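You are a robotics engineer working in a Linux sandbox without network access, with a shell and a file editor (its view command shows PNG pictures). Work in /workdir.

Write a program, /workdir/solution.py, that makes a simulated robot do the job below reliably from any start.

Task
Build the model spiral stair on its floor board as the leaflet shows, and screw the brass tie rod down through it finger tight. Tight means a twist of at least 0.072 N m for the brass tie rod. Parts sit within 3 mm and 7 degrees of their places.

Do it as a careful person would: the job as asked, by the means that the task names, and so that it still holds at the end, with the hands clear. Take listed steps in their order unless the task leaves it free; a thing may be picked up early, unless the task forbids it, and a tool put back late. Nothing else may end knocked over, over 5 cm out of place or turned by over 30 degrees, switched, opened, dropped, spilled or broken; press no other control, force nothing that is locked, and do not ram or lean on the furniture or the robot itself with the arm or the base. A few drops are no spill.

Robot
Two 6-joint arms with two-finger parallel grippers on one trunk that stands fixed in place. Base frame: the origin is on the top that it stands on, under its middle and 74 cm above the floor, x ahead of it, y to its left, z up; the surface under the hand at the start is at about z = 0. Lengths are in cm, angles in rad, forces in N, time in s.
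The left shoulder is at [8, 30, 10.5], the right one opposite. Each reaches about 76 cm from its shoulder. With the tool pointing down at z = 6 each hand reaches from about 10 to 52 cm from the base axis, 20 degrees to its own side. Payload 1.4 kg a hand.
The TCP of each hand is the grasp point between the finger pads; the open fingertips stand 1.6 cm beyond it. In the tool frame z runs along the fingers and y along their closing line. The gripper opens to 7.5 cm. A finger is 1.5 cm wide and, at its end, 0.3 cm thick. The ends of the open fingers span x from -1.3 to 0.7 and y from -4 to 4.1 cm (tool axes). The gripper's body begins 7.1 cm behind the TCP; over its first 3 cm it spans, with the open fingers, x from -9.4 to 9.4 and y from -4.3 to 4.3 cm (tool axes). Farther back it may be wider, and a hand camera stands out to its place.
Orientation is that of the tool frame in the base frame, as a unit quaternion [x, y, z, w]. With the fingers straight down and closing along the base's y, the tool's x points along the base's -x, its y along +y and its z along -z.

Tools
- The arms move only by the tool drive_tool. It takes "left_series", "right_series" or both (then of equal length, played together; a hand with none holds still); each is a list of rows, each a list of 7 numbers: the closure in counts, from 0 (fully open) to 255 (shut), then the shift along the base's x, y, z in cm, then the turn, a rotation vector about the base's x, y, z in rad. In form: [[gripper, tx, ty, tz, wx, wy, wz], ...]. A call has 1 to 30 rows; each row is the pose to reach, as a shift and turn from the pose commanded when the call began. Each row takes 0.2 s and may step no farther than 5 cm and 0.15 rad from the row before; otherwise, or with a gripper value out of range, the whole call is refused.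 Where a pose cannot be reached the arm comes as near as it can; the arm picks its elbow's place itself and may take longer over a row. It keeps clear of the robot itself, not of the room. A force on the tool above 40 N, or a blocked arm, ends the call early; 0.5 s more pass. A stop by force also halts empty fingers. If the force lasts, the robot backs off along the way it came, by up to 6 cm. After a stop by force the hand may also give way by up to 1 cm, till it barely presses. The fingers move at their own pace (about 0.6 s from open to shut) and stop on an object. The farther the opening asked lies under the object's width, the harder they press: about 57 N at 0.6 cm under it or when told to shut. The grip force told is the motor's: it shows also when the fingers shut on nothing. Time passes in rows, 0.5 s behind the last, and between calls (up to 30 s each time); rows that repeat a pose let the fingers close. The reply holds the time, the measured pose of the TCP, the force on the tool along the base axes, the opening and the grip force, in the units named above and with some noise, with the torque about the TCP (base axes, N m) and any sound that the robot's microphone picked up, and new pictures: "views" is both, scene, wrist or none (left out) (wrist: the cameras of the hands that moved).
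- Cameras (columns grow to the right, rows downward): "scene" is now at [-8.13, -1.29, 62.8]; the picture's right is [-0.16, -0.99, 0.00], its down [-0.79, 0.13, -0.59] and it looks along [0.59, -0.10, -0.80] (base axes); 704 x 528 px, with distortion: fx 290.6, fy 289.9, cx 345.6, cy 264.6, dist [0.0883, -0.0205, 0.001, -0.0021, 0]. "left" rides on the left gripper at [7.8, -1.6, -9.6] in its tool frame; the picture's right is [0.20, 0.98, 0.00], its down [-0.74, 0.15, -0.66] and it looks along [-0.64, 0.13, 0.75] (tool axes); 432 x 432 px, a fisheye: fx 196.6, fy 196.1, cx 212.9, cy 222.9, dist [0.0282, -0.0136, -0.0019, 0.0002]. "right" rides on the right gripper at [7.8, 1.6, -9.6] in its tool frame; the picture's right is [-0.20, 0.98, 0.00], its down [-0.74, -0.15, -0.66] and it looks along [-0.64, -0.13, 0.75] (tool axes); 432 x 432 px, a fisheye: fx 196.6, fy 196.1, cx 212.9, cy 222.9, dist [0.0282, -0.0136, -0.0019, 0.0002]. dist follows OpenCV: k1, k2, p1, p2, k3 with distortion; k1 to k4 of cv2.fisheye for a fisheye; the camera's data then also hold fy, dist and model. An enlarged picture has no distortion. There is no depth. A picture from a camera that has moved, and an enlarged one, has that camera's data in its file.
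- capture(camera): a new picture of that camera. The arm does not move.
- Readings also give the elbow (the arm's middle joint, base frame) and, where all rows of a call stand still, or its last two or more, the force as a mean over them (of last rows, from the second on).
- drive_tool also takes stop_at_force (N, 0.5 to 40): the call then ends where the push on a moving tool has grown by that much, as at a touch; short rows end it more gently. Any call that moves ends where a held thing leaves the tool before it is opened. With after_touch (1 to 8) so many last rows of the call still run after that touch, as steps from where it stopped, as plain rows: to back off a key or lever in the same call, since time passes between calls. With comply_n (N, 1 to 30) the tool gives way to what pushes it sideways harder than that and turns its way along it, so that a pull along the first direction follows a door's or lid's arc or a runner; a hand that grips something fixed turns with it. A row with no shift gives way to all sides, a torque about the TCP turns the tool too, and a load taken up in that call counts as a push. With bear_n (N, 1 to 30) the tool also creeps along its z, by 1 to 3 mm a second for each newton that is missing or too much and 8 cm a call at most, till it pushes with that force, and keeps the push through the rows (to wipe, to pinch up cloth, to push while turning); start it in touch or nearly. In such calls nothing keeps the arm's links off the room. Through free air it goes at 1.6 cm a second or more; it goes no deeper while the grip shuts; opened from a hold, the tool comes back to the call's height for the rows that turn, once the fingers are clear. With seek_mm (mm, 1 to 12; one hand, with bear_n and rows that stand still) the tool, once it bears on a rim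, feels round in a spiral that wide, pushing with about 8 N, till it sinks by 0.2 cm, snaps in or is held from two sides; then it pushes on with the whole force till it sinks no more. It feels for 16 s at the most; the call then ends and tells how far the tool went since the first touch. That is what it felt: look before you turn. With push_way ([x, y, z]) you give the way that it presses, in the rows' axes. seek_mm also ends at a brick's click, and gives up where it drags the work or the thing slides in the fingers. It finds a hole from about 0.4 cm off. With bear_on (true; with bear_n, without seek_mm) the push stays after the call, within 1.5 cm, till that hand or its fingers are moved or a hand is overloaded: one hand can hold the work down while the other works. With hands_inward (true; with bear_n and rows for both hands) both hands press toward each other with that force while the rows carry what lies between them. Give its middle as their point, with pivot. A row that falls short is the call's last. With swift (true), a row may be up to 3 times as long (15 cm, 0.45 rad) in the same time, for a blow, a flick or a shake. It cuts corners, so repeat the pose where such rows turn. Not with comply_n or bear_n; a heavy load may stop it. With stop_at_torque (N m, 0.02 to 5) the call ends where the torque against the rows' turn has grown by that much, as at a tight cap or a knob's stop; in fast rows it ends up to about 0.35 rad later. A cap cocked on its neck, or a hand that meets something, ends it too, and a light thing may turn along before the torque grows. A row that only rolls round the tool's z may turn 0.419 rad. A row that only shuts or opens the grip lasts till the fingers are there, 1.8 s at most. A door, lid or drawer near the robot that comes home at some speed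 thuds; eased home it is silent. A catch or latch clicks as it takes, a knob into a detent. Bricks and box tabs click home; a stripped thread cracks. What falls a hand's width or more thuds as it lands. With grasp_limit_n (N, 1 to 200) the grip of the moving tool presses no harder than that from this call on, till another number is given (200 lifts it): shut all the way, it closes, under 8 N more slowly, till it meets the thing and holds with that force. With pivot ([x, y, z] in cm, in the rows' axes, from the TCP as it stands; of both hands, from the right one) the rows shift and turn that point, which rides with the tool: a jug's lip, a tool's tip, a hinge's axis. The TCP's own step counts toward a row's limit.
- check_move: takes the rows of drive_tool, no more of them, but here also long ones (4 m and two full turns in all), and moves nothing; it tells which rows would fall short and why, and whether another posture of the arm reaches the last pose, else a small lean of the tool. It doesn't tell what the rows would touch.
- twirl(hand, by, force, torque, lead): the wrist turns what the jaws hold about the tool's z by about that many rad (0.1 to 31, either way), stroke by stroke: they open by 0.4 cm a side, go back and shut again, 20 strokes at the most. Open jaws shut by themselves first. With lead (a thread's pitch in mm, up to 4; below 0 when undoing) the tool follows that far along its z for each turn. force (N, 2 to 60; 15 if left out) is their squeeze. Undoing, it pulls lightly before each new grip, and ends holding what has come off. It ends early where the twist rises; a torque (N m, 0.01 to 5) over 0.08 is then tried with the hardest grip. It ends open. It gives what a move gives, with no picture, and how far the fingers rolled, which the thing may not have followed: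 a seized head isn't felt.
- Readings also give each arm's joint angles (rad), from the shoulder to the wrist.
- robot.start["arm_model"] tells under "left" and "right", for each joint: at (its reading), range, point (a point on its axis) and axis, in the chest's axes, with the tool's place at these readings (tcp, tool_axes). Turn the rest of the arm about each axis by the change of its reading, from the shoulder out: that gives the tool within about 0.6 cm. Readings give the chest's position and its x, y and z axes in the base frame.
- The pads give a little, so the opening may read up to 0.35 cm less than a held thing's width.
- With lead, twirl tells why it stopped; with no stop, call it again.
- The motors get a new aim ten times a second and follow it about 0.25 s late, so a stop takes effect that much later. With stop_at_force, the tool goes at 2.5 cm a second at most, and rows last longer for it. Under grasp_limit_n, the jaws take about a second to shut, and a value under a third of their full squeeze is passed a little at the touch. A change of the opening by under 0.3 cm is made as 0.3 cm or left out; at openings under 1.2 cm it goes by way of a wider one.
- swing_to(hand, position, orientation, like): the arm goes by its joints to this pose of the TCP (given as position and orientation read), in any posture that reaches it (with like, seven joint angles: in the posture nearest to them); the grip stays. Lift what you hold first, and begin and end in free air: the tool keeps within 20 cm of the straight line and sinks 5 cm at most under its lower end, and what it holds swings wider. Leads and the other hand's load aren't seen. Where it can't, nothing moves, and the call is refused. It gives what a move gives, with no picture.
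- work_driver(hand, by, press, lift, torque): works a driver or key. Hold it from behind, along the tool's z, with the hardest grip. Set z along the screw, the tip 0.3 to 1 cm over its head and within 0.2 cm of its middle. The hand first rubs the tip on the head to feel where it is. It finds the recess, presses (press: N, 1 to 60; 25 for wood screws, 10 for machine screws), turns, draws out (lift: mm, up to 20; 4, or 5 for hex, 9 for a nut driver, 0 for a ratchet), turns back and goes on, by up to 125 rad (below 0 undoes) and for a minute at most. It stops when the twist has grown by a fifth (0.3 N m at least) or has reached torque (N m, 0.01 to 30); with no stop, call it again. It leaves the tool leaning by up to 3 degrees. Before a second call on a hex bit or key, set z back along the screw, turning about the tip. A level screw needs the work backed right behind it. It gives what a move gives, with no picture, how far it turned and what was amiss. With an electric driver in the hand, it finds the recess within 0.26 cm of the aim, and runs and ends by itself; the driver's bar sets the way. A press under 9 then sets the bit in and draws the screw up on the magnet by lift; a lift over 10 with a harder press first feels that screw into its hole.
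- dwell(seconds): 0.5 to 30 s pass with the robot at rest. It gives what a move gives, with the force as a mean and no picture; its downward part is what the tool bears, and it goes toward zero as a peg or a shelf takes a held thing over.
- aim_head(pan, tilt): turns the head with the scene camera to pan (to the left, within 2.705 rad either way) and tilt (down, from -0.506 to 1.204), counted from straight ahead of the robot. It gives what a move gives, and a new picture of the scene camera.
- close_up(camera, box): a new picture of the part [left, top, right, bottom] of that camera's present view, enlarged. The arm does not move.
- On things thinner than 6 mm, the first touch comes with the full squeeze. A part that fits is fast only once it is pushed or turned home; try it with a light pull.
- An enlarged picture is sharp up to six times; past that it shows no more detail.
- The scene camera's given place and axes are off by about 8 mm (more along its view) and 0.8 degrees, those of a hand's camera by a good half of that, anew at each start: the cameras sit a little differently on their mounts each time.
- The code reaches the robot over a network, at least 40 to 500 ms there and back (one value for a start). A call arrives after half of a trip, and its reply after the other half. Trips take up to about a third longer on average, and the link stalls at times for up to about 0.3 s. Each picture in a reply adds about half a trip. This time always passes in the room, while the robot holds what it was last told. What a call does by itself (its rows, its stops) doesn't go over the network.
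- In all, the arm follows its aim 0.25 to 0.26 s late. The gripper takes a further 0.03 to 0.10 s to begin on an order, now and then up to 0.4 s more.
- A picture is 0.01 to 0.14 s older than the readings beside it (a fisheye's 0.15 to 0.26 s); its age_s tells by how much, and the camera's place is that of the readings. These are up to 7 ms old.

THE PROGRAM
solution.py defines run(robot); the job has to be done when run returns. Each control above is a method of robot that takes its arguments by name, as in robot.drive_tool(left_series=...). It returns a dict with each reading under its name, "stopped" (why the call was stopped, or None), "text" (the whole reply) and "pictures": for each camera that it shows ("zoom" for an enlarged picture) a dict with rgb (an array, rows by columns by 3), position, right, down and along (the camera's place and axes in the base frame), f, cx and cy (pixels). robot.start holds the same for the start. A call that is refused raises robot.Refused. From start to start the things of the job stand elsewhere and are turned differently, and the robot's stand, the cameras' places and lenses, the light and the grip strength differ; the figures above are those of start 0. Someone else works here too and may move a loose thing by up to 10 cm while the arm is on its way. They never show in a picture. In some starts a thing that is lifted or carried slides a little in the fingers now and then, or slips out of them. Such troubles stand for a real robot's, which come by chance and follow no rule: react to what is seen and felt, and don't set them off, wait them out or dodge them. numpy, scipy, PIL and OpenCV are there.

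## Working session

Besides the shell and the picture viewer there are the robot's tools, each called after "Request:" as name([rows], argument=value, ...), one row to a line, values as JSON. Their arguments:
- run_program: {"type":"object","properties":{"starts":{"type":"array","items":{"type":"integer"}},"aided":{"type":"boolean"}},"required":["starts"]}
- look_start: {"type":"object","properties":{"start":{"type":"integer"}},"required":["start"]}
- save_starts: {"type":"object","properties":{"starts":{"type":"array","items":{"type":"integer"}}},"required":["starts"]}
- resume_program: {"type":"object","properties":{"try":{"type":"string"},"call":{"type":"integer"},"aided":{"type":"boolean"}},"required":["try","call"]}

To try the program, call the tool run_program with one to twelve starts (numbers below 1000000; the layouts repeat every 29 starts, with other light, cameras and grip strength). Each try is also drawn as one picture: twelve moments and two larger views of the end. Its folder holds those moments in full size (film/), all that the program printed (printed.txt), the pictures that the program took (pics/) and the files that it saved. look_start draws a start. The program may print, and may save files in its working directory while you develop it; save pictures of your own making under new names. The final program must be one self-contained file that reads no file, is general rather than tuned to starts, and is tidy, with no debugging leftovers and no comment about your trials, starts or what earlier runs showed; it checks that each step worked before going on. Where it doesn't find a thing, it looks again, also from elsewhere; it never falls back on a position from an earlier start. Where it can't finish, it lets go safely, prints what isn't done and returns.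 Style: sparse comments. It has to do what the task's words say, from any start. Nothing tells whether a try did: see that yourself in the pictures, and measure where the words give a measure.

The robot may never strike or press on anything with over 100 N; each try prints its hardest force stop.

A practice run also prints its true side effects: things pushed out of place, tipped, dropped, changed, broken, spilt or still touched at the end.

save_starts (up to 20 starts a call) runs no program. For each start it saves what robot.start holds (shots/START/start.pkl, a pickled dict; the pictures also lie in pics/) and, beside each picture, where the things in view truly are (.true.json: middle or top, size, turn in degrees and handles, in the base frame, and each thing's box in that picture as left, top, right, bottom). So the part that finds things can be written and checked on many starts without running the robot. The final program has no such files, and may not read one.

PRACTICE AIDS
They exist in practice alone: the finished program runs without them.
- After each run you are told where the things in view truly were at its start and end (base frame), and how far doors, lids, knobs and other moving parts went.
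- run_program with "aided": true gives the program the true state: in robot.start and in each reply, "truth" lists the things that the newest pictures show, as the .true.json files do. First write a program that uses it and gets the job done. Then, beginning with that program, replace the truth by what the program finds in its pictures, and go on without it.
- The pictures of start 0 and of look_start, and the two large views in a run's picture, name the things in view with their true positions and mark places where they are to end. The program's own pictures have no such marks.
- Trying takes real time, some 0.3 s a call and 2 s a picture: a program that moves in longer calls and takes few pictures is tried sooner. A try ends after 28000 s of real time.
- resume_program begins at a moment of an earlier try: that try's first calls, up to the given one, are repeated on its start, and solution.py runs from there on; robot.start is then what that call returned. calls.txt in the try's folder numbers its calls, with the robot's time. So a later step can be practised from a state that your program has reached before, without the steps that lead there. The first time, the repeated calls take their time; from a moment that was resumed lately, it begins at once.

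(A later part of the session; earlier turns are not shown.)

```bash
cd /workdir; cat src/c_search.py src/f_1world.py src/f_2moves.py
```

```text
# ---------------------------------------------------------------- finding things on the table

def evidence(view, hiding=()):
    """Maps from -1 to 1 of what each pixel looks like; 0 where something known is in the way."""
    r, g, b = np.moveaxis(cv2.GaussianBlur(view.rgb, (0, 0), 0.6), 2, 0)
    total = r + g + b
    orange = 2 * np.minimum(1.3 * (r - g), g - b) / (total + 40)
    wood = np.clip((orange - 0.13) / 0.08, -1, 1)
    dark = np.minimum(np.clip((250 - total) / 70, -1, 1), -wood)
    red = np.clip(((r - g - 2 * np.abs(g - b)) / (total + 40) - 0.08) / 0.06, -1, 1)
    yellow = np.minimum(np.clip(((g - b - 1.25 * (r - g)) / (total + 40) - 0.005) / 0.02, -1, 1),
                        np.clip(((r - b) / (total + 40) - 0.09) / 0.04, -1, 1))
    uv = np.stack(np.meshgrid(np.arange(view.w), np.arange(view.h)), -1)
    shown = view.inside(uv, 1).astype(np.float32)
    if hiding:
        coarse = uv[1::3, 1::3]
        free = np.isinf(cast(hiding, view.eye, view.rays(coarse.reshape(-1, 2)))[0]).reshape(coarse.shape[:2])
        shown *= cv2.resize(free.astype(np.float32), (view.w, view.h)) > 0.9
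    maps = {'wood': wood, 'dark': dark, 'red': red, 'yellow': yellow, 'rail': cv2.dilate(wood, np.ones((5, 5)))}
    return {name: values * shown for name, values in maps.items()}


def part_pattern(a0, a1, rail):
    """Groups of a part's points, each with its map and weight."""
    fan = np.linspace(a0 + 0.13, a1 - 0.13, 2 if a1 < 0.5 else 5)
    beside = [polar(r, a + side * 0.6 / r, 0.2) for r in (2.5, 3.7, 5) for a, side in ((a0, -1), (a1, 1))]
    return [('wood', 0.3, [polar(r, a, 0.3) for r in (2.6, 3.8, 5.0) for a in fan]),
            ('dark', 0.3, list(ring(0.7, 0.9, 6))),
            ('wood', -0.2, beside + [polar(6.4, a, 0.2) for a in fan]),
            ('dark', -0.15, list(ring(1.9, 0.6, 8))),
            ('rail', 0.05, [polar(6, a, z) for a, z in rail])]


def board_pattern():
    across = np.linspace(-8, 8, 6)
    return [('wood', 0.3, [[x, y, FLOOR_Z] for x in (-8.2, -4, 4, 7) for y in (-7, -3.5, 0, 8.2)]),
            ('dark', 0.15, list(ring(0.6, 2.7, 6))),
            ('red', 0.15, [polar(r, math.radians(115), FLOOR_Z) for r in (4.2, 5.1, 6)]),
            ('wood', -0.2, [[-10.2, t, 0.5] for t in across] + [[t, 10.2, 0.5] for t in across]),
            ('wood', -0.2, [[8.5, t, 5] for t in across] + [[t, -8.5, 5] for t in np.linspace(-1, 7, 6)])]


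def rack_pattern():
    return [('yellow', 0.2, list(ring(0.3, 16.3, 5))),
            ('rail', 0.15, [[0, 0, z] for z in np.arange(7, 15.5, 1.2)]),
            ('yellow', 0.3, list(ring(1.4, STAND_Z - 0.3, 4, np.pi / 4)) + list(ring(2.3, 0.5, 4, np.pi / 4))),
            ('yellow', -0.35, list(ring(1.7, 16.3, 8)) + list(ring(1.3, 12, 6)) + list(ring(4.2, 0, 8)))]


def on_leaflet(spots):
    return [[0.447 * up, left, 0.894 * up] for left, up in spots]


def leaflet_pattern():
    """The three strongly coloured drawings on the stair's leaflet, and the paper round them."""
    return [('wood', 0.35, on_leaflet([(-14.3 + u, 4.6 + v) for u in (-2.6, 0, 2.6) for v in (-2.6, 2.6)])),
            ('wood', 0.2, on_leaflet([(16.3 + u, 20.7 + v) for u, v in ((-1.5, -0.5), (0, -0.7), (2, 0), (1, 2))])),
            ('wood', 0.1, on_leaflet([(-2.5, 2.3), (-0.5, 2.4), (-3.5, 3.5)])),
            ('wood', -0.35, on_leaflet([(-19, 4.6), (-9.6, 4.6), (-14.3, 0), (-14.3, 9.2), (16.3, 25.5), (16.3, 17.8),
                                        (20.7, 21), (3, 3), (-6.5, 3)]))]


class Kind:
    def __init__(self, name, solids, pattern, cell=0.9, fan=(0, 0)):
        self.name, self.solids, self.pattern, self.fan = name, solids, pattern, fan
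        self.balls = dots(solids, cell)


TREAD = Kind('tread', tread_model(), part_pattern(-STEP_TURN / 2, STEP_TURN / 2, [(-0.15, 5.4), (0, 5.83), (0.15, 6.26)]),
             fan=(-STEP_TURN / 2, STEP_TURN / 2))
LANDING = Kind('landing', landing_model(), part_pattern(-STEP_TURN / 2, 2 * STEP_TURN, [(0, 5.83), (0.45, 6.59), (0.9, 6.59)]),
               fan=(-STEP_TURN / 2, 2 * STEP_TURN))
BOARD = Kind('floor board', board_model(), board_pattern(), 1.0)
ROD = Kind('tie rod', rod_model(), None)
STAND = Kind('rod stand', stand_model(), None)
RACK = Kind('rod in its stand', STAND.solids + placed(ROD.solids, pose(None, ROD_FOOT * UP)), rack_pattern(), 1.6)
LEAFLET = Kind('leaflet', [Solid(np.add(block([0, 0.3], [-21, 21], [0])[:, None], on_leaflet([(0, 0), (0, 29.7)])).reshape(-1, 3), TABLE)],
               leaflet_pattern(), 2.0)


def search(pattern, view, maps, low, high, rest=np.eye(4), cell=0.3, turns=60, most=12):
    """Best poses, with their scores, of a thing that rests on the table between two corners."""
    groups = [(name, weight / len(points), apply(rest, points)) for name, weight, points in pattern]
    pad = int(max(np.linalg.norm(points[:, :2], axis=1).max() for _, _, points in groups) / cell) + 2
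    nx, ny = (np.subtract(high, low) / cell).astype(int) + 1
    x, y = np.meshgrid(low[0] + np.arange(-pad, nx + pad) * cell, low[1] + np.arange(-pad, ny + pad) * cell, indexing='ij')
    layers = {}
    best, best_turn = np.full((nx, ny), -9, np.float32), np.zeros((nx, ny))
    for turn in np.arange(turns) * 2 * np.pi / turns:
        score = np.zeros((nx, ny), np.float32)
        for name, weight, points in groups:
            for i, j, k in np.round(points @ rz(turn).T / cell).astype(int):
                if (name, weight, k) not in layers:
                    uv = view.project(np.stack([x, y, np.full(x.shape, k * cell)], -1))
                    layers[name, weight, k] = np.float32(weight) * view.sample(uv, maps[name])
                score += layers[name, weight, k][pad + i:pad + i + nx, pad + j:pad + j + ny]
        best_turn[score > best] = turn
        best = np.maximum(best, score)
    found = []
    for _ in range(most):
        i, j = np.unravel_index(best.argmax(), best.shape)
        top = np.where(np.hypot(x - x[pad + i, 0], y - y[0, pad + j])[pad:-pad, pad:-pad] < 2, best, -9)
        ii, jj = np.nonzero((top > best[i, j] - 0.02) & (np.abs(wrap(best_turn - best_turn[i, j])) < 0.3))
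        turn = np.angle(np.exp(1j * best_turn[ii, jj]).sum())
        found.append((float(best[i, j]), pose(rz(turn), [low[0] + ii.mean() * cell, low[1] + jj.mean() * cell, 0]) @ rest))
        best[top > -9] = -9
    return found
# ---------------------------------------------------------------- what stands where

class Thing:
    def __init__(self, kind, T, quality=0.0):
        self.kind, self.T, self.quality = kind, T, quality
        self.failures = 0

    @property
    def body(self):
        return self.kind.solids, self.T

    @property
    def balls(self):
        return carried(self.T, self.kind.balls)

    def distance(self, other):
        return np.linalg.norm(self.T[:2, 3] - other.T[:2, 3])


def upright(T, z=0.0):
    return pose(rz(heading(T)), [T[0, 3], T[1, 3], z])


def detect(kinds, view, hiding, low, high, most=7, solids=None):
    """Things of these kinds that the view shows between two corners of the table, the surest first."""
    maps, found = evidence(view, hiding), []
    for kind in kinds:
        for score, T in search(kind.pattern, view, maps, low, high, most=most):
            if score > 0.4:
                T, share, agree = fit(solids or kind.solids, T, [view], hiding, 1.0 if kind is BOARD else 0.5,
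                                      sigma=(1, 1, 0.5, 0.03, 0.03, 0.2))
                DBG.say('   detect', kind.name, score, show(T), share, agree, level=2)  #D
                if share > 0.6 and agree > 30 and share + score > 1.25:
                    found.append(Thing(kind, T, share + score))
    found.sort(key=lambda f: -f.quality)
    return [f for i, f in enumerate(found) if all(f.distance(g) > 2.2 for g in found[:i])]


class World:
    """The board, the stack on it (in the board's frame), the loose parts and the rod."""
    LOW, HIGH = np.array([0, -50]), np.array([54, 52])
    CELLS = np.array([[x, y, 0.5] for x in range(4, 54, 2) for y in range(-48, 52, 2)])

    def __init__(self, link):
        self.link = link
        self.arms = [Arm(link, side) for side in ('left', 'right')]
        self.board = self.rod = self.stand = self.leaflet = None
        self.stack, self.parts = [], []
        self.back = 44.0
        self.unseen = np.ones(len(self.CELLS))
        self.scene_fix = np.eye(4)

    def stacked(self, levels=None):
        """The parts on the board; with levels, as they will stand when there are so many."""
        poses = self.stack if levels is None else [seat(k) for k in range(levels)]
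        return [Thing(TREAD if k < TREADS else LANDING, self.board.T @ T) for k, T in enumerate(poses)]

    def stair_model(self):
        return BOARD.solids + [s for k, T in enumerate(self.stack) for s in placed((TREAD if k < TREADS else LANDING).solids, T)]

    def fixed(self, levels=None):
        return [t for t in (self.board, self.rod, self.stand) if t] + (self.stacked(levels) if self.board else [])

    def things(self, skip=None):
        return [t for t in self.fixed() + self.parts if t is not skip]

    def missing(self, kind):
        return (TREADS if kind is TREAD else 1) - sum(t.kind is kind for t in self.things())

    def room(self, arm, things, alone=False):
        balls = [t.balls for t in things + [self.leaflet] if t]
        balls += [strung([0, 0, 3], [0, 0, 55], 3.3), np.c_[ring(3, 1.5, 10), np.full(10, 2)]]
        for other in self.arms:
            balls.append(strung(other.chain.base + UP, other.chain.base + 9 * UP, 4.5))
            if other is not arm and not alone:
                T, joints = other.links(other.joints)
                line = np.vstack([joints, apply(T, [[-4.4, 0, -7], [0, 0, -1]])])
                balls += [strung(a, b, 5.0) for a, b in zip(line, line[1:])]
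                balls.append(strung(*apply(T, [[0, 0, -12], [8, 0, -10]]), 3))
        self.back = max([self.back] + [max(t.balls[:, 0].max() + 0.8, t.T[0, 3] + 5) for t in self.things()])
        return Room(np.vstack(balls), self.back)

    def arm_bodies(self):
        bodies = []
        for arm in self.arms:
            T, joints = arm.links(arm.joints)
            line = np.vstack([arm.chain.base, joints, apply(T, [[-4.4, 0, -9]])])
            bodies += [([Solid(tube(a, b, 4.2), HAND) for a, b in zip(line, line[1:])], np.eye(4)), (arm.body()[0], T)]
        return bodies

    def scene(self, whole=None, points=None):
        """A picture of the scene camera; given a whole one, an enlarged one that takes in the points."""
        box = None
        if whole is not None:
            uv, size = whole.project(points), np.array([whole.w, whole.h])
            half = size * np.clip((np.ptp(uv, axis=0) / size).max(), 1 / 6, 1) / 2
            middle = np.clip((uv.min(0) + uv.max(0)) / 2, half, size - half)
            box = np.r_[middle - half, middle + half]
        return self.link.picture('scene', box).moved(self.scene_fix)

    def pick_out(self, kind, whole, hiding, solids=None):
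        """One large thing anywhere on the table, from the scene camera."""
        for score, guess in search(kind.pattern, whole, evidence(whole, hiding), self.LOW, self.HIGH, cell=0.4, most=3):
            close = self.scene(whole, apply(guess, block([-11, 11], [-11, 11], [0, 14])))
            for found in detect([kind], close, hiding, guess[:2, 3] - 3, guess[:2, 3] + 3, 1, solids):
                DBG.say(kind.name, show(found.T), found.quality)  #D
                DBG.draw('find', [close], [(solids or kind.solids, found.T)])  #D
                return found.T
        return None

    def find_board(self, whole):
        T = self.pick_out(BOARD, whole, self.arm_bodies(), self.stair_model())
        if T is not None:
            self.board = Thing(BOARD, upright(T))
            self.scene_fix = raised(self.scene_fix, -T[2, 3])
        return T is not None

    def find_rod(self, whole):
        T = self.pick_out(RACK, whole, self.arm_bodies() + [self.board.body])
        if T is not None:
            self.rod, self.stand = Thing(ROD, upright(T, ROD_FOOT)), Thing(STAND, upright(T))
        return T is not None

    def find_leaflet(self, whole):
        maps = evidence(whole, self.arm_bodies() + [self.board.body])
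        score, T = search(LEAFLET.pattern, whole, maps, (self.board.T[0, 3] + 9, -40), (66, 40), cell=0.5, turns=180, most=1)[0]
        DBG.say('leaflet', score, show(T))  #D
        if score > 0.5 and abs(heading(T)) < 0.6:
            self.leaflet, self.back = Thing(LEAFLET, T), max(self.back, T[0, 3] - 0.5)

    def find_parts(self, whole):
        """Forgets the loose parts and finds them anew in enlarged pictures of the scene camera."""
        hiding = self.arm_bodies() + [t.body for t in self.fixed()]
        kinds = [TREAD, LANDING] if len(self.stack) < TREADS else [LANDING]
        found = []
        xs, ys = np.linspace(self.LOW[0], self.HIGH[0], 3), np.linspace(self.LOW[1], self.HIGH[1], 4)
        for (x0, x1), (y0, y1) in itertools.product(zip(xs, xs[1:]), zip(ys, ys[1:])):
            view = self.scene(whole, block([x0 - 3, x1 + 3], [y0 - 3, y1 + 3], [0, 7]))
            found += detect(kinds, view, hiding, (x0 - 1, y0 - 1), (x1 + 1, y1 + 1))
        self.parts = []
        for f in sorted(found, key=lambda f: -f.quality):
            if all(f.distance(p) > 2.2 for p in self.parts) and self.missing(f.kind) > 0:
                self.parts.append(Thing(f.kind, upright(f.T), f.quality))
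        self.unseen = np.exp(-np.square(np.linalg.norm(self.CELLS - self.board.T[:3, 3], axis=1) / 30))
        self.unseen *= np.abs(apply(inv(self.board.T), self.CELLS)).max(1) > 9.5
        self.unseen *= 1 - 0.97 * self.shown(whole, hiding, self.CELLS)

    @staticmethod
    def shown(view, hiding, cells):
        """How well, from 0 to 1, the view would show a part at each of these places."""
        points = (cells[:, None] + np.vstack([np.zeros(3), ring(2.5, 0, 5)])).reshape(-1, 3)
        rays = points - view.eye
        free = view.inside(view.project(points), 6) & (rays @ view.T[:3, 2] > 0)
        free[free] = cast(hiding, view.eye, unit(rays[free]))[0] > np.linalg.norm(rays[free], axis=1) - 0.3
        sharp = np.clip((40 - np.linalg.norm(cells - view.eye, axis=1)) / 12, 0, 1) if view.fisheye else 1
        return free.reshape(len(cells), -1).mean(1) ** 3 * sharp

    def glance(self, arm, centre, span=14, target=None):
        """Looks at the table with a hand camera; corrects the arm by the parts known, and the parts by the picture."""
        local = arm.look()
        tool = arm.tool
        hiding = [(arm.body()[0], tool)] + [t.body for t in self.fixed()]
        found = detect([TREAD, LANDING], local.moved(tool), hiding, centre - span, centre + span)
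        pairs = [(p, f, p.T[:2, 3] - f.T[:2, 3]) for f in found for p in self.parts
                 if f.kind is p.kind and abs(wrap(heading(f.T) - heading(p.T))) < 0.15 and f.distance(p) < 2.2]
        if pairs:
            p, f, _ = max(pairs, key=lambda a: sum(np.linalg.norm(a[2] - b[2]) < 1.2 for b in pairs)
                          + 0.5 * (a[0] is target) - 0.01 * np.linalg.norm(a[1].T[:3, 3] - tool[:3, 3]))
            DBG.say('glance innovation', between(f.T, p.T) * U, len(found), len(pairs))  #D
            arm.anchor(inv(tool) @ f.T, p.T)
        view, seen = local.moved(arm.tool), []
        for f in found:
            T = arm.tool @ inv(tool) @ f.T
            T[:3, 3] = view.eye + (T[:3, 3] - view.eye) * view.eye[2] / (view.eye[2] - T[2, 3])
            f.T = upright(T)
            same = [p for p in self.parts if p not in seen and p.distance(f) < 2.5]
            if not same and self.missing(f.kind) <= 0:
                same = [p for p in self.parts if p not in seen and p.kind is f.kind and p.distance(f) < 14
                        and all(p.distance(g) > 2.5 for g in found)]
            if same:
                part = min(same, key=f.distance)
                if part.kind is f.kind or f.quality > part.quality:
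                    if part.distance(f) > 0.8:  #D
                        DBG.say('part moved', show(part.T), show(f.T))  #D
                    part.kind, part.T = f.kind, f.T
                    seen.append(part)
            elif self.missing(f.kind) > 0:
                DBG.say('new part', f.kind.name, show(f.T), f.quality)  #D
                self.parts.append(f)
                seen.append(f)
        DBG.draw('glance', [view], [p.body for p in seen], [(arm.body()[0], arm.tool)])  #D
        near = np.abs(self.CELLS[:, :2] - centre).max(1) < span
        self.unseen[near] *= 1 - 0.9 * self.shown(view, hiding, self.CELLS[near])
        return seen
# ---------------------------------------------------------------- getting about and looking round

class Mover:
    def __init__(self, robot):
        self.link = Link(robot)
        self.world = World(self.link)
        self.arms = self.world.arms
        self.rng = np.random.default_rng(0)
        self.held = None

    @staticmethod
    def parked(arm):
        out = np.sign(arm.chain.base[1]) * 0.95
        return arm.chain.ik(pose(tool_axes(out, 0.45), arm.chain.base + polar(29, out, 25)))

    def wake(self):
        """Calibrates the hand cameras and takes the arms up and out of the scene camera's way."""
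        for arm in self.arms:
            arm.calibrate()
            x, y, z = arm.tool[:3, 3]
            corners = [arm.solve(pose(tool_axes(0, tilt), [x, y, height])) for tilt, height in ((0.2, z + 6), (0.5, 25))]
            arm.follow(arm.path([arm.joints] + corners + [self.parked(arm)], 3.5))
        self.link.call('aim_head', pan=0, tilt=1.0)

    def go(self, arm, q, load=None):
        route = self.world.room(arm, self.world.things()).route(arm, q, arm.gap, load) if arm.chain.spare(q) > 0 else None
        if route is None:
            raise Halted('there is no free way')
        DBG.say('route', arm.side, len(route), arm.links(route)[0][:, :3, 3].round(0).tolist())  #D
        arm.travel(route)

    def park(self, arm):
        if np.abs(arm.joints - self.parked(arm)).max() > 0.1:
            self.go(arm, self.parked(arm))

    def move(self, arm, goal, load=None):
        for other in self.arms:
            if other is not arm:
                self.park(other)
        self.go(arm, arm.solve(goal), load)

    def vantages(self, arm, cells, hiding):
        """Safe poses of the tool, each with how much of the cells its camera would show."""
        n = 900
        out = self.rng.uniform(-1.5, 1.5, n) - np.sign(arm.chain.base[1]) * 0.4
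        T = np.tile(np.eye(4), (n, 1, 1))
        T[:, :3, :3] = tool_axes(out + self.rng.uniform(-0.9, 0.9, n), self.rng.uniform(0.05, 0.55, n))
        T[:, :3, 3] = arm.chain.base + np.c_[unit(np.c_[np.cos(out), np.sin(out)]) * self.rng.uniform(18, 48, (n, 1)),
                                             self.rng.uniform(13, 25, n)]
        T = T[(arm.chain.spare(arm.solve(T)) > 0.12) & (cdist(T[:, :3, 3], cells).min(1) < 30)]
        if len(T):
            T = T[self.world.room(arm, self.world.things(), alone=True).clearance(arm, arm.solve(T), OPEN) >= 4]
        return [(self.world.shown(arm.camera.moved(t), hiding + [(arm.body()[0], t)], cells), t) for t in T]

    def explore(self, kinds):
        """Looks with the hands where the scene camera can't, while parts of these kinds are missing."""
        world = self.world
        for _ in range(6):
            if all(world.missing(kind) <= 0 for kind in kinds):
                return
            weight = world.unseen * (cdist(world.CELLS, np.vstack([t.balls for t in world.things()])[:, :3]).min(1) > 1.5)
            cells = world.CELLS[self.rng.choice(len(weight), 50, p=weight ** 2 / np.square(weight).sum())]
            shown, T, arm = max(((shown, T, arm) for arm in self.arms
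                                 for shown, T in self.vantages(arm, cells, [t.body for t in world.fixed()])),
                                key=lambda v: v[0].sum())
            DBG.say('explore', arm.side, shown.sum(), shown @ cells / shown.sum())  #D
            self.acquaint(arm)
            self.move(arm, T)
            world.glance(arm, shown @ cells[:, :2] / shown.sum(), 20)

    def acquaint(self, arm):
        """Has an arm look at the board once, to bring its camera and the scene camera into agreement."""
        world = self.world
        if arm.at_stair is None:
            cells = apply(world.board.T, np.vstack([ring(5.5, FLOOR_Z, 4, np.pi / 4), [[0, 0, PEDESTAL_Z]]]))
            views = self.vantages(arm, cells, [t.body for t in (world.rod, world.stand) if t])
            self.move(arm, max(views, key=lambda v: v[0].sum() - 0.03 * np.linalg.norm(v[1][:3, 3] - cells[-1]))[1])
            self.seek_stair(arm, arm.look(), [arm.body()], 5)

    def seek_stair(self, arm, view, hiding, doubt=2.0):
        """Finds the board near its place; within doubt the arm is corrected, beyond it the board has been moved."""
        world, tool = self.world, arm.tool
        centre = world.board.T[:2, 3]
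        found = detect([BOARD], view.moved(tool), [(s, tool @ T) for s, T in hiding], centre - 14, centre + 14, 2, world.stair_model())
        if not found:
            raise Halted('the board is not to be seen')
        B = inv(tool) @ found[0].T
        B, share, _ = fit(world.stair_model(), B, [view], hiding, 0.4)
        DBG.say('seek stair', between(tool @ B, world.board.T) * U, share)  #D
        DBG.draw('stair', [view], [(world.stair_model(), B)], hiding)  #D
        if found[0].distance(world.board) > doubt or abs(wrap(heading(tool @ B) - heading(world.board.T))) > 0.1:
            world.board.T = upright(tool @ B)
        arm.anchor(B, world.board.T)
        arm.at_stair = arm.lean, arm.offset

    def survey(self):
        """Finds everything anew, with the arms out of the way."""
        world = self.world
        for arm in self.arms:
            self.park(arm)
        whole = world.scene()
        if not world.find_board(whole):
            raise Halted('the floor board is not to be seen')
        whole = world.scene()
        world.find_leaflet(whole)
        world.find_rod(whole)
        world.find_parts(whole)
        DBG.say('parts', [(p.kind.name[0], *show(p.T)[[0, 1, 3]].round().tolist()) for p in world.parts])  #D
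        self.explore([TREAD, LANDING])
```

```bash
cd /workdir; cat src/f_3stack.py src/f_4rod.py src/z_dbg.py src/x_exp6.py src/x_exp7.py dev/lib.py dev/mont.py; cat /tmp/w/t2.py
```

```text
# ---------------------------------------------------------------- stacking

HUB_BOX = block([-1.3, 2.5], [-1.3, 1.3], [0, RISE + SPIGOT])
HOPELESS = 30.0


def kind_at(level):
    return TREAD if level < TREADS else LANDING


def approach(level):
    """A part's last poses over its seat, kept off the rail of the tread below."""
    return [pose(None, [0, 1.5, max(3.0, 9.5 - seat(level)[2, 3])]), pose(None, [0, 0.5, 1.9]), np.eye(4)]


class Stacker(Mover):
    def lifting(self, kind, T, things):
        """The effort of lifting a part from T, for each arm and grasp."""
        stages = [raised(T, h) for h in (0, 3, 8)]
        return np.array([effort(arm, self.world.room(arm, things, alone=True), stages, GRASPS[kind].poses) for arm in self.arms])

    def seating(self, level):
        world, grasps = self.world, GRASPS[kind_at(level)]
        stages = [world.board.T @ seat(level) @ T for T in approach(level)[::-1]]
        costs = []
        for arm in self.arms:
            room = world.room(arm, world.fixed(level), alone=True)
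            local = apply(inv(stages[0]), room.balls[:, :3])
            room.balls = room.balls[(local[:, 2] + room.balls[:, 3] > 0) & (np.linalg.norm(local, axis=1) > 2)]
            costs.append(grasps.cost + effort(arm, room, stages, grasps.poses))
        return np.array(costs)

    def choose(self):
        """The next move as arm, part, grasp and the place on the table to take it to (None: to its seat)."""
        world = self.world
        level, parts = len(world.stack), world.parts
        levels = range(level, TREADS + 1)
        seats = {k: self.seating(k) for k in levels}
        now = [self.lifting(p.kind, p.T, world.things(p)) + 3 * p.failures for p in parts]
        later = [{k: self.lifting(p.kind, p.T, world.fixed(k)) for k in (3, 6, 9) if k > level} for p in parts]
        cost = np.full((len(parts), len(levels)), 1e4)
        for (i, p), k in itertools.product(enumerate(parts), levels):
            if p.kind is kind_at(k):
                lift = now[i] if k == level else later[i][3 * math.ceil(k / 3)]
                cost[i, k - level] = min((lift + seats[k]).min(), HOPELESS * (1 + np.isinf(lift).all() * (1 + (k == level))))
        cost[:, 0] -= 200
        order = {level + k: i for i, k in zip(*linear_sum_assignment(cost))}
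        DBG.say('plan', [(int(k), int(i), round(float(cost[i, k - level] + 200 * (k == level)), 1)) for k, i in sorted(order.items())])  #D
        for k, i in order.items():
            if cost[i, k - level] == 2 * HOPELESS and np.isfinite(now[i]).any():
                move = self.restage(parts[i], now[i], seats[k])
                if move:
                    return move
        i = order.get(level)
        if i is None or parts[i].kind is not kind_at(level):
            raise Halted(f'no {kind_at(level).name} is to be seen')
        total = now[i] + seats[level]
        if total.min() < HOPELESS:
            a, g = np.unravel_index(total.argmin(), total.shape)
            return self.arms[a], parts[i], GRASPS[parts[i].kind].poses[g], None
        move = self.restage(parts[i], now[i], seats[level])
        if move is None:
            raise Halted(f'the {parts[i].kind.name} is out of reach')
        return move

    def restage(self, part, lift, seating):
        """A move to a bare place on the table from which the part can be seated."""
        world, kind = self.world, part.kind
        for arm in self.arms:
            self.park(arm)
        view = world.scene()
        bare = (np.ptp(view.rgb, axis=2) < 28) & (view.rgb.mean(2) > 110)
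        others = [t for t in world.parts if t is not part] + world.fixed(TREADS)
        taken = np.vstack([t.balls for t in others])[:, :2]
        foot = kind.balls[kind.balls[:, 2] < 1, :3]
        foot = np.vstack([ring(2.5, 0, 8), 1.3 * foot, foot])
        best, spots = (np.inf, None), 0
        for x, y, turn in self.rng.uniform([10, -42, -np.pi], [world.back - 4, 42, np.pi], (3000, 3)):
            T = pose(rz(turn), [x, y, 0])
            points = apply(T, foot)
            own = cdist(points[:, :2], part.balls[:, :2]).min(1) < 1.5
            if cdist(points[:, :2], taken).min() < 2 or not (own | (view.sample(view.project(points), bare * 1.0) > 0.9)).all():
                continue
            there = self.lifting(kind, T, others)
            first = lift + there + GRASPS[kind].cost
            cost = 0.5 * first.min() + min((there + seating).min(), 2 * HOPELESS + 0.2 * np.linalg.norm(T[:2, 3] - [26, 0]))
            if cost < best[0]:
                a, g = np.unravel_index(first.argmin(), first.shape)
                best = cost, (self.arms[a], part, GRASPS[kind].poses[g], T)
            spots += 1
            if spots > 150 and best[0] < HOPELESS or spots > 500:
                break
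        DBG.say('restage', kind.name, show(part.T), best[0], best[1] and show(best[1][3]), spots)  #D
        return best[1]

    def pick(self, arm, part, grasp):
        """Lifts a part; gives its pose in the hand, or None if it isn't as it was planned for."""
        world, kind, planned = self.world, part.kind, part.T
        self.acquaint(arm)
        self.move(arm, raised(part.T, 8) @ grasp)
        if part not in world.glance(arm, part.T[:2, 3], target=part):
            world.parts.remove(part)
            raise Halted(f'a {kind.name} is gone')
        stages = [raised(part.T, h) for h in (0, 3, 8)]
        if (part.kind is not kind or np.linalg.norm(between(planned, part.T) * [1, 1, 1, 8, 8, 8]) > 2
                or np.isinf(effort(arm, world.room(arm, world.things(part)), stages, grasp[None])[0])):
            return None
        arm.line(raised(part.T, 2.5) @ grasp)
        L = inv(arm.tool) @ part.T
        views = [arm.look(), arm.look(apply(L, HUB_BOX), 1.6)]
        others = [arm.body()] + [(t.kind.solids, inv(arm.tool) @ t.T) for t in world.things(part) if t.distance(part) < 22]
        L, share = self.track(kind, L, views, others, 0.6)
        DBG.say('near', between(arm.tool @ L, part.T) * U, share)  #D
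        DBG.draw('near', views, [(kind.solids, L)], others)  #D
        if share < 0.6 or np.linalg.norm(between(arm.tool @ L, part.T)[:3]) > 1.2:
            part.failures += 1
            arm.line(raised(arm.tool, 5.5))
            return None
        arm.anchor(L, part.T)
        arm.line(part.T @ grasp)
        arm.settle(part.T @ grasp, near=(0.1, 0.1, 0.08), angle=0.03, rounds=3)
        L = inv(arm.tool) @ part.T
        arm.grip(0, grasp_limit_n=30)
        DBG.say('gripped', arm.gap, arm.read('gripper_force'), between(grasp, inv(L)) * U)  #D
        if not 1.5 < arm.gap < 2.4:
            part.failures += 1
            raise Halted('the grasp missed')
        world.parts.remove(part)
        self.held = arm, part
        L[1, 3] = 0
        arm.line(raised(arm.tool, 8))
        return self.in_hand(arm, kind, L)

    def track(self, kind, L, views, others, reach):
        """Fits a part near a pose in the tool's frame; if that fits badly, from poses slid along the fingers, too."""
        best = L, 0.0
        for attempt in range(14):
            T = L
            if attempt:
                turn = rot([0, self.rng.normal() * 0.012 * attempt, 0])
                T = pose(turn, self.rng.normal(size=3) * [1, 0.2, 1] * 0.035 * attempt) @ L
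            if attempt or reach > 0.3:
                T = fit(kind.solids, T, views[:1], others, max(reach, 0.6))[0]
            T, share, _ = fit(kind.solids, T, views, others, 0.2)
            best = max(best, (T, share), key=lambda b: b[1])
            if best[1] > 0.76 - 0.01 * attempt:
                break
        return best

    def in_hand(self, arm, kind, L):
        views = [arm.look(), arm.look(apply(L, HUB_BOX), 1.4)]
        T, share = self.track(kind, L, views, [arm.body()], 0.4)
        DBG.say('in hand', between(L, T) * U, share, arm.gap)  #D
        DBG.draw('held', views, [(kind.solids, T)], [arm.body()])  #D
        DBG.keep('held', views, L=T, gap=arm.gap)  #D
        if share < 0.55 or arm.gap < 1.2:
            raise Halted(f'the {kind.name} is not in the fingers as it should be')
        return T

    def sight(self, arm, kind, L, reach=0.25):
        """The held part and its seat, both in the tool's frame."""
        world, level = self.world, len(self.world.stack)
        stair = world.stair_model()
        B = inv(arm.tool) @ world.board.T
        below = apply(B @ seat(level), block([-1.2, 1.2], [-1.2, 1.2], [-1.3, 0]))
        views = [arm.look(), arm.look(np.vstack([apply(L, HUB_BOX), below]))]
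        L, held = self.track(kind, L, views, [arm.body(), (stair, B)], 0.25)
        others = [arm.body(), (kind.solids, L)]
        if reach > 0.3:
            B, share, _ = fit(stair, B, views[:1], others, reach)
            if share < 0.55:
                self.seek_stair(arm, views[0], others)
                B = inv(arm.tool) @ world.board.T
        B, share, _ = fit(stair, B, views, others, 0.25)
        S = B @ seat(level)
        if level:
            top = B @ world.stack[-1]
            rest = [BOARD.solids] + [TREAD.solids] * (level - 1)
            top, own, _ = fit(TREAD.solids, top, views, others + list(zip(rest, [B] + [B @ T for T in world.stack])), 0.15,
                              sigma=(0.1, 0.1, 0.1, 0.003, 0.003, 0.05))
            top = inv(B) @ top
            twist = wrap(heading(top) - heading(seat(level - 1)))
            world.stack[-1] = seat(level - 1) @ pose(rz(twist))
            S = B @ pose(None, top[:3, 3] - seat(level - 1)[:3, 3]) @ seat(level) @ pose(rz(twist - np.clip(twist, -0.02, 0.02)))
            DBG.say('   top', show(inv(seat(level - 1)) @ top) * [10, 10, 10, 1, 1, 1], own)  #D
        DBG.say('sight: part in seat', show(inv(S) @ L) * [10, 10, 10, 1, 1, 1], held, share, 'innov', between(arm.tool @ B, world.board.T) * U, 'F', arm.read('contact_force'))  #D
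        DBG.draw('sight', views, [(kind.solids, L), (stair, B)], [arm.body()])  #D
        DBG.keep('sight', views, L=L, B=B, gap=arm.gap, stack=list(world.stack))  #D
        if min(held, share) < 0.5:
            raise Halted(f'the {kind.name} or its seat is not to be seen')
        arm.anchor(B, world.board.T)
        return L, S

    def place(self, arm, kind, L):
        world, level = self.world, len(self.world.stack)
        over, beside, _ = approach(level)

        arm.lean, arm.offset = arm.at_stair
        self.move(arm, world.board.T @ seat(level) @ over @ inv(L), carried(L, kind.balls))
        planned = world.board.T
        L, S = self.sight(arm, kind, L, 1.0)
        arm.at_stair = arm.lean, arm.offset
        if world.board.T is not planned:
            return self.place(arm, kind, L)
        target = arm.tool @ S
        arm.line(target @ beside @ inv(L), 1.2)
        for _ in range(5):
            for _ in range(5):
                poised = nudge(raised(target, SPIGOT - 0.05), -0.35 * arm.dip(L)[1])
                if np.linalg.norm(between(arm.tool @ L, poised)[:3]) > 0.6:
                    arm.line(raised(poised, 0.1) @ inv(L), 1.2)
                arm.settle(poised, L, (0.05, 0.05, 0.13))
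                L, S = self.sight(arm, kind, L)
                target = arm.tool @ S
                miss, drift = between(target, arm.tool @ L), arm.dip(L)[1]
                miss += drift * (miss[2] - SPIGOT + 0.05)
                if np.linalg.norm(miss[:2]) < 0.09 and np.abs(miss[3:]).max() < 0.035:
                    break
            for _ in range(3):
                height = between(target, arm.tool @ L)[2]
                if height > 0.1:
                    arm.lower(L, min(height, 0.6))
            L, S = self.sight(arm, kind, L)
            target = arm.tool @ S
            if (inv(S) @ L)[2, 3] < 0.22:
                break
            arm.lower(L, (inv(S) @ L)[2, 3] - SPIGOT - 0.3)
        else:
            raise Halted(f'the {kind.name} will not go onto its seat')
        arm.grip(OPEN)
        self.held = None
        L, S = self.sight(arm, kind, L)
        miss = between(np.eye(4), inv(S) @ L)
        twist = wrap(heading(inv(seat(level)) @ inv(world.board.T) @ arm.tool @ L))
        if np.linalg.norm(miss[:3]) > 0.2 or np.abs(miss[3:]).max() > 0.1:
            raise Halted(f'the {kind.name} does not sit')
        world.stack.append(seat(level) @ pose(rz(twist)))
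        DBG.say('SEATED', level, np.degrees(twist))  #D
        arm.line(raised(arm.tool, 3))

    def set_down(self, arm, part, L, T):
        world = self.world
        self.move(arm, raised(T, 8) @ inv(L), carried(L, part.kind.balls))
        L = self.in_hand(arm, part.kind, L)
        arm.line(raised(T, 1.0) @ inv(L))
        arm.line(raised(T, -0.2) @ inv(L), 0.4)
        arm.grip(OPEN)
        self.held = None
        part.T = T
        world.parts.append(part)
        arm.line(raised(arm.tool, 8))
        if part not in world.glance(arm, T[:2, 3], target=part):
            raise Halted(f'the {part.kind.name} does not stand where it was put')

    def step(self):
        arm, part, grasp, spot = self.choose()
        DBG.say('CHOSE', arm.side, part.kind.name, show(part.T), 'grasp yaw', np.degrees(math.atan2(-grasp[1, 0], -grasp[0, 0])), 'tilt', math.acos(-grasp[2, 2]), spot is not None and show(spot))  #D
        L = self.pick(arm, part, grasp)
        if L is not None and spot is None:
            self.place(arm, part.kind, L)
        elif L is not None:
            self.set_down(arm, part, L, spot)
# ---------------------------------------------------------------- the tie rod

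TOP = PEDESTAL_Z + (TREADS + 1) * RISE
YAWS = np.radians(np.arange(-180, 180, 10))
KNOB_BOX = block([-1.2, 1.2], [-1.2, 1.2], [ROD_SHAFT - 1.2, ROD_SHAFT + 2.4])


def knob_grasp(yaw, tilt):
    """The tool's pose in the rod's frame with the knob between the finger pads."""
    R = tool_axes(yaw, tilt)
    return pose(R, (ROD_SHAFT + 0.55) * UP - R @ [-0.25, 0, 0.8])


class Builder(Stacker):
    def round_column(self, arm):
        """The room, but for the rod and the column that it goes into."""
        world = self.world
        room = world.room(arm, world.things(world.rod), alone=True)
        room.balls = room.balls[np.linalg.norm(room.balls[:, :2] - world.board.T[:2, 3], axis=1) > 1.5]
        return room

    def plan_rod(self):
        """Arm, tilt, the yaws at the stand and at the stair, and the least height of the tip that the hand can reach."""
        world, plans = self.world, []
        foot, axis = (pose(None, t.T[:3, 3]) for t in (world.rod, world.board))
        for arm, tilt in itertools.product(self.arms, (0.8, 0.9, 1.0, 1.1, 1.2)):
            grasps = np.array([knob_grasp(yaw, tilt) for yaw in YAWS])
            room = world.room(arm, world.things(world.rod), alone=True)
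            take = np.maximum(effort(arm, room, [raised(foot, h) for h in (0, 3, 7)], grasps),
                              effort(arm, room, [foot], grasps @ pose(None, -5 * UP)))
            for low in (3.5, 5, 6.5, 8):
                put = effort(arm, self.round_column(arm), [raised(axis, h) for h in np.linspace(low, TOP + 2.5, 8)], grasps)
                plans.append((take.min() + 2 * put.min() + 2 * low + 4 * tilt, arm, tilt, YAWS[take.argmin()], YAWS[put.argmin()], low))
        cost, *plan = min(plans, key=lambda p: p[0])
        DBG.say('rod plan', cost, plan[0].side, plan[1:])  #D
        if np.isinf(cost):
            raise Halted('the tie rod is out of reach')
        return plan

    def rod_views(self, arm, L):
        return [arm.look(), arm.look(apply(L, KNOB_BOX))]

    def take_rod(self, arm, grasp):
        """Draws the rod out of its stand; gives its pose in the hand, or None if it has been moved."""
        world = self.world
        self.acquaint(arm)
        self.move(arm, pose(None, world.rod.T[:3, 3]) @ grasp @ pose(None, -5 * UP))
        view, tool, centre = arm.look(), arm.tool, world.stand.T[:2, 3]
        found = detect([RACK], view.moved(tool), [(arm.body()[0], tool)], centre - 12, centre + 12, 3)
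        if not found:
            raise Halted('the tie rod is gone')
        rack = inv(tool) @ found[0].T
        rack = fit(RACK.solids, rack, [view], [arm.body()], 0.5)[0]
        moved = found[0].distance(world.stand) > 2.5
        world.stand.T = upright(tool @ rack) if moved else pose(rz(heading(tool @ rack)), world.stand.T[:3, 3])
        world.rod.T = pose(None, world.stand.T[:3, 3] + ROD_FOOT * UP)
        DBG.say('rack', between(tool @ rack, world.stand.T) * U, found[0].quality)  #D
        DBG.draw('rack', [view], [(RACK.solids, rack)], [arm.body()])  #D
        arm.anchor(rack, world.stand.T)
        if moved:
            return None
        L = inv(arm.tool) @ world.rod.T
        others = [arm.body(), (STAND.solids, rack)]
        views = self.rod_views(arm, L)
        L, share = self.track(ROD, L, views, others, 0.6)
        DBG.say('rod', between(arm.tool @ L, world.rod.T) * U, share)  #D
        DBG.draw('rod', views, [(ROD.solids, L)], others)  #D
        rod = arm.tool @ L
        rod[:3, :3] = onto(UP, rod[:3, 2])
        arm.line(rod @ grasp, 1.2)
        arm.settle(rod @ grasp, near=(0.07, 0.07, 0.08), angle=0.02)
        L = inv(arm.tool) @ rod
        arm.grip(0, grasp_limit_n=20)
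        DBG.say('gripped rod', arm.gap, arm.read('gripper_force'))  #D
        if not 1.1 < arm.gap < 1.9:
            raise Halted('the grasp missed the knob')
        self.held, world.rod = (arm, world.rod), None
        arm.line(raised(arm.tool, 7), 0.8)
        return L
import pickle, time, os
np.set_printoptions(precision=2, suppress=True, linewidth=220)
class Dbg:
    def __init__(self):
        self.log = []; self.n = 0; self.k = 0; self.t = 0; self.level = 2; self.data = []; self.truth = None; self.quiet = False; self.out = None
    def call(self, name, args, reply):
        self.n += 1; self.t = reply.get('t', self.t)
        if reply.get('truth'): self.truth = reply['truth']
        self.log.append((name, args, {k: v for k, v in reply.items() if k not in ('pictures', 'truth')}))
        if reply.get('stopped'): self.say('STOPPED', reply['stopped'])
        txt = reply.get('text', '')
        for line in txt.split('\n'):
            if any(w in line.lower() for w in ('sound', 'heard', 'thud', 'click', 'crack', 'short', 'slip', 'slid')): self.say('TEXT', line[:200])
    def say(self, *a, level=1):
        if level <= self.level:
            if self.out is None: self.out = open('log.txt', 'w', buffering=1)
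            print(f'[{self.n} {self.t:.0f}s]', *[round(float(x), 3) if isinstance(x, (float, np.floating)) else x for x in a], file=self.out)
    def draw(self, tag, views, bodies, hidden=()):
        if self.quiet: return
        ims = []
        for view in views:
            k = 1.5 if view.w < 500 else 1
            im = cv2.resize(np.clip(np.ascontiguousarray(view.rgb[:, :, ::-1]) * 1.15, 0, 255).astype(np.uint8), None, fx=k, fy=k, interpolation=cv2.INTER_CUBIC)
            for i, (S, T) in enumerate(bodies):
                c = contour(S, T, view, [b for j, b in enumerate(bodies) if j != i] + list(hidden), 5.0)
                if not c: continue
                uv = view.project(apply(T, c['local']))
                off, st = find_edges(view, uv, c['normal'], c['step'], 3)
                for u, o, s in zip(uv, off, st):
                    cv2.circle(im, tuple(np.round(((u + 0.5) * k - 0.5) * 16).astype(int)), 16, (0, 255, 0) if abs(o) < 1.3 and s > 7 else (255, 0, 255), -1, cv2.LINE_AA, 4)
            ims.append(im)
        H = max(i.shape[0] for i in ims)
        cv2.imwrite(f'd{self.n:04d}_{tag}.jpg', np.hstack([np.pad(i, ((0, H - i.shape[0]), (0, 0), (0, 0))) for i in ims]), [cv2.IMWRITE_JPEG_QUALITY, 88])
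    def keep(self, tag, views, **info):
        vs = []
        for v in views:
            v = copy.copy(v); v.rgb = cv2.imencode('.png', np.clip(v.rgb, 0, 255).round().astype(np.uint8))[1]; vs.append(v.__dict__)
        self.data.append((tag, self.n, vs, info))
    def save(self):
        pickle.dump((self.log, self.data), open('data.pkl', 'wb'))
DBG = Dbg()
def show(T): return np.r_[T[:3, 3], np.degrees([heading(T), math.atan2(T[0, 2], T[2, 2]), math.atan2(T[1, 2], T[2, 2])])]
U = np.array([10, 10, 10, 57.3, 57.3, 57.3])
class Resumed:
    def __init__(self, robot, start):
        self.r = robot
        first = pickle.load(open(f'/workdir/shots/{start}/start.pkl', 'rb'))
        self.start = {**first, **robot.start, 'pictures': first['pictures']}
    def __getattr__(self, name): return getattr(self.r, name)
def save_state(b, tag):
    w = b.world
    th = lambda t: t and (t.kind.name, t.T)
    arms = [{k: (v.__dict__ if k == 'camera' and v else v) for k, v in a.__dict__.items() if k not in ('link', 'chain')} for a in b.arms]
    pickle.dump(dict(arms=arms, things={k: th(getattr(w, k)) for k in ('board', 'rod', 'stand', 'leaflet')}, parts=[th(p) for p in w.parts], rest={k: getattr(w, k) for k in ('stack', 'back', 'unseen', 'scene_fix')}), open(f'state_{tag}.pkl', 'wb'))
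    DBG.say('STATE', tag)
def load_state(b, path):
    d = pickle.load(open(path, 'rb')); w = b.world
    kinds = {k.name: k for k in (TREAD, LANDING, BOARD, ROD, STAND, LEAFLET)}
    for a, s in zip(b.arms, d['arms']):
        a.__dict__.update(s); v = View.__new__(View); v.__dict__.update(s['camera']); a.camera = v
    for k, t in d['things'].items(): setattr(w, k, t and Thing(kinds[t[0]], t[1]))
    w.parts = [Thing(kinds[t[0]], t[1]) for t in d['parts']]
    w.__dict__.update(d['rest'])
def run(robot):
    t0 = time.time()
    b = Stacker(robot)
    try:
        b.wake(); b.survey()
        for _ in range(16):
            if len(b.world.stack) == 10: break
            b.step()
        for arm in b.arms: b.park(arm)
    except Exception as e:
        import traceback
        DBG.say(traceback.format_exc()); print('ERR', repr(e))
    finally:
        DBG.save()
        print('real', time.time() - t0, 'stack', len(b.world.stack))
def run(robot):
    t0 = time.time()
    b = Builder(Resumed(robot, 0)); w = b.world
    try:
        for arm in b.arms:
            arm.aim = b.parked(arm); arm.closure = int(round(255 * (1 - OPEN / 7.5)))
            arm.calibrate()
        w.stack = [seat(k) for k in range(10)]
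        w.board = Thing(BOARD, pose(None, [31.77, -7.22, 0])); w.scene_fix = raised(np.eye(4), -0.98)
        whole = w.scene()
        w.find_board(whole); w.find_leaflet(whole); w.find_rod(whole)
        arm, tilt, yaw0, yaw1, low = b.plan_rod()
        L = b.take_rod(arm, knob_grasp(yaw0, tilt))
        views = b.rod_views(arm, L) + [arm.look(apply(L, block([-1, 1], [-1, 1], [-1, 1.5])))]
        L2, share = b.track(ROD, L, views, [arm.body()], 0.6)
        DBG.say('rod held', between(L, L2) * U, share); DBG.draw('rodheld', views, [(ROD.solids, L2)], [arm.body()]); DBG.keep('rodheld', views, L=L2, gap=arm.gap)
        L = L2
        sv = w.scene(whole, apply(arm.tool @ L, block([-1, 1], [-1, 1], [-1, 1.5])))
        arm.lean, arm.offset = arm.at_stair
        T = pose(None, w.board.T[:3, 3] + (TOP + 2.5) * UP)
        G = knob_grasp(yaw1, tilt)
        L = L @ pose(rz(heading(inv(G @ L))))
        b.move(arm, T @ inv(L), carried(L, ROD.balls))
        save_state(b, 'over'); pickle.dump(L, open('L.pkl', 'wb'))
        B = inv(arm.tool) @ w.board.T
        views = b.rod_views(arm, L) + [arm.look(apply(B, block([-2, 2], [-2, 2], [TOP - 1.5, TOP + 4])))]
        stair = w.stair_model()
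        B, s1, _ = fit(stair, B, views[:1], [arm.body(), (ROD.solids, L)], 1.5)
        B, s1, _ = fit(stair, B, views, [arm.body(), (ROD.solids, L)], 0.4)
        L, s2 = b.track(ROD, L, views, [arm.body(), (stair, B)], 0.4)
        DBG.say('over', show(inv(B) @ L), s1, s2, between(arm.tool @ B, w.board.T) * U)
        DBG.draw('over', views, [(ROD.solids, L), (stair, B)], [arm.body()]); DBG.keep('over', views, L=L, B=B, gap=arm.gap)
        sv = w.scene(whole, apply(w.board.T, block([-2, 2], [-2, 2], [TOP - 1.5, TOP + 4])))
        DBG.keep('scene', [sv], board=w.board.T)
    except Exception as e:
        import traceback
        DBG.say(traceback.format_exc()); print('ERR', repr(e))
    finally:
        DBG.save()
        print('real', time.time() - t0, 'stack', len(b.world.stack))
import glob,os
for f in ['a_geom.py','b_vis.py','c_models.py','c_search.py','d_arm.py']+sorted(os.path.basename(x) for x in glob.glob('/workdir/src/[ef]_*.py'))+['z_dbg.py']: exec(compile(open('/workdir/src/'+f).read(),f,'exec'))
def unpack(d):
    v=View.__new__(View); v.__dict__.update(d); v.rgb=cv2.imdecode(d['rgb'],1).astype(np.float32); return v
def load(run):
    log,data=pickle.load(open(glob.glob(f'/workdir/runs/{run}*/data.pkl')[0],'rb'))
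    return log,[(t,n,[unpack(v) for v in vs],i) for t,n,vs,i in data]
def show(T): return np.r_[T[:3, 3], np.degrees([heading(T), math.atan2(T[0, 2], T[2, 2]), math.atan2(T[1, 2], T[2, 2])])]
U=np.array([10,10,10,57.3,57.3,57.3])
os.makedirs('/tmp/w',exist_ok=True); os.chdir('/tmp/w')
import json
from PIL import Image
def rawpic(path):
    p=json.load(open(path+'.json')); p=p.get('camera',p) if isinstance(p.get('camera'),dict) else p
    p['rgb']=np.array(Image.open(path+'.png').convert('RGB')); return p
def pic(run,name,cam='scene'):
    d=glob.glob(f'/workdir/runs/{run}')[0]+'/pics/'
    return View(rawpic(d+name),table_colour(rawpic(d+'000_'+cam)['rgb']))
def truth(s): return json.load(open(f'/workdir/shots/{s}/pics/000_scene.true.json'))['things']
import sys; DBG.out=sys.stdout
import sys, cv2, numpy as np
out, cols, size = sys.argv[1], int(sys.argv[2]), int(sys.argv[3])
ims=[]
for f in sys.argv[4:]:
    im=cv2.imread(f); s=size/max(im.shape[:2])
    im=cv2.resize(im,None,fx=s,fy=s,interpolation=cv2.INTER_AREA if s<1 else cv2.INTER_CUBIC)
    cv2.putText(im,f.split('/')[-1][:-4],(3,14),0,0.45,(0,255,255),1)
    ims.append(im)
H=max(i.shape[0] for i in ims); W=max(i.shape[1] for i in ims)
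ims=[np.pad(i,((0,H-i.shape[0]),(0,W-i.shape[1]),(0,0))) for i in ims]
while len(ims)%cols: ims.append(np.zeros_like(ims[0]))
cv2.imwrite(out,np.vstack([np.hstack(ims[i:i+cols]) for i in range(0,len(ims),cols)]))
exec(open('/workdir/dev/lib.py').read())
import time
DBG.level=1; DBG.quiet=True
class R: pass
def make(s):
    r=R(); r.start=pickle.load(open(f'/workdir/shots/{s}/start.pkl','rb'))
    b=Stacker(r); w=b.world
    for x in truth(s):
        yaw=np.radians(x.get('yaw',0))
        if x['name']=='stair floor board': w.board=Thing(BOARD,pose(rz(yaw+np.pi/2),[*x['centre'][:2],0]))
        if x['name']=='stair tread': w.parts.append(Thing(TREAD,pose(rz(yaw),[*x['centre'][:2],0])@pose(None,[-2.6,0,0])))
        if x['name']=='stair landing': w.parts.append(Thing(LANDING,pose(rz(yaw),[*x['centre'][:2],0])@pose(None,[-2.6,-1.9,0])))
        if x['name']=='brass tie rod': w.rod=Thing(ROD,pose(None,[*x['centre'][:2],0.6])); w.stand=Thing(STAND,pose(None,[*x['centre'][:2],0]))
    w.arm_bodies=lambda: []
    w.find_leaflet(pic(f'008_start{s}','014_scene'))
    return b
if __name__=='__main__':
  for s in range(12):
    b=make(s); w=b.world
    t0=time.time()
    print(s,len(w.parts),'seat feasible',[np.isfinite(b.seating(k)).sum(1).tolist() for k in range(10)])
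    print('   lift feasible',[np.isfinite(b.lifting(p.kind,p.T,w.things(p))).sum(1).tolist() for p in w.parts])
    b.restage=lambda *a: print('   RESTAGE')
    try: b.choose()
    except Halted as e: print(e)
    print('   time',time.time()-t0)
```

```bash
cd /workdir; ls runs runs/010_start0 runs/010_start0/pics; grep -v -E "settle|pulse|detect" runs/010_start0/log.txt; tail -15 runs/010_start0/calls.txt
```

```text
runs:
001_start0
003_start0
004_start0
005_start0
006_start0
007_start0
008_start0
008_start1
008_start10
008_start11
008_start2
008_start3
008_start4
008_start5
008_start6
008_start7
008_start8
008_start9
009_start0
010_start0

runs/010_start0:
calls.txt
d0010_find.jpg
d0011_find.jpg
d0013_stair.jpg
d0015_rack.jpg
d0017_rod.jpg
data.pkl
film
film.png
log.txt
pics
printed.txt
solution.py

runs/010_start0/pics:
594_left.json
594_left.png
596_left.json
596_left.png
597_zoom.json
597_zoom.png
598_right.json
598_right.png
600_right.json
600_right.png
601_zoom.json
601_zoom.png
602_scene.json
602_scene.png
603_zoom.json
603_zoom.png
604_zoom.json
604_zoom.png
606_right.json
606_right.png
608_right.json
608_right.png
609_right.json
609_right.png
610_zoom.json
610_zoom.png
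[1 0s] mount left [ 0.47 -0.03 -0.12  0.14  0.08  0.01] 0.915
[4 936s] mount left [ 0.05  0.01 -0.06  0.2   0.16  0.02] 0.742
[5 936s] mount right [ 0.95 -0.36 -1.55 -0.11  0.16 -0.15] 0.979
[8 939s] mount right [ 0.01  0.    0.06 -0.19  0.24  0.03] 0.865
[10 939s] floor board [31.86 -7.24 -0.14 -0.3  -0.09 -0.9 ] 1.667
[10 939s] leaflet 0.93 [53.36 -3.5   0.   -4.    0.    0.  ]
[11 939s] rod in its stand [ 25.35  19.98   0.13 179.39  -0.2   -0.2 ] 1.49
[11 939s] rod plan 20.666 right [1.0, np.float64(0.6981317007977318), np.float64(1.0471975511965976), 3.5]
[11 939s] route right 1 [[27.0, -22.0, 15.0]]
[13 948s] seek stair [-11.99  12.75   8.56   2.59   0.5   -1.71] 0.926
[13 948s] route right 2 [[21.0, -8.0, 26.0], [22.0, 17.0, 20.0]]
[15 954s] rack [-5.27 -9.47 -4.85 -2.71  3.77  0.  ] 1.53
[17 954s] rod [-10.35  -7.26  -9.15  -3.08   4.26   3.63] 0.745
[24 969s] gripped rod 2.09 0.0
[24 969s] Traceback (most recent call last):
  File "solution.py", line 1712, in run
    L = b.take_rod(arm, knob_grasp(yaw0, tilt))
  File "solution.py", line 1633, in take_rod
    raise Halted('the grasp missed the knob')
<run_path>.Halted: the grasp missed the knob

550 941.3 s close_up
551 942.7 s close_up
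552 948.1 s drive_tool
553 948.5 s capture
554 954.2 s drive_tool
555 954.7 s capture
556 955.4 s capture
557 956.0 s close_up
558 959.3 s drive_tool
559 961.0 s drive_tool
560 962.7 s drive_tool
561 964.5 s drive_tool
562 966.2 s drive_tool
563 968.0 s drive_tool
564 969.3 s drive_tool
```

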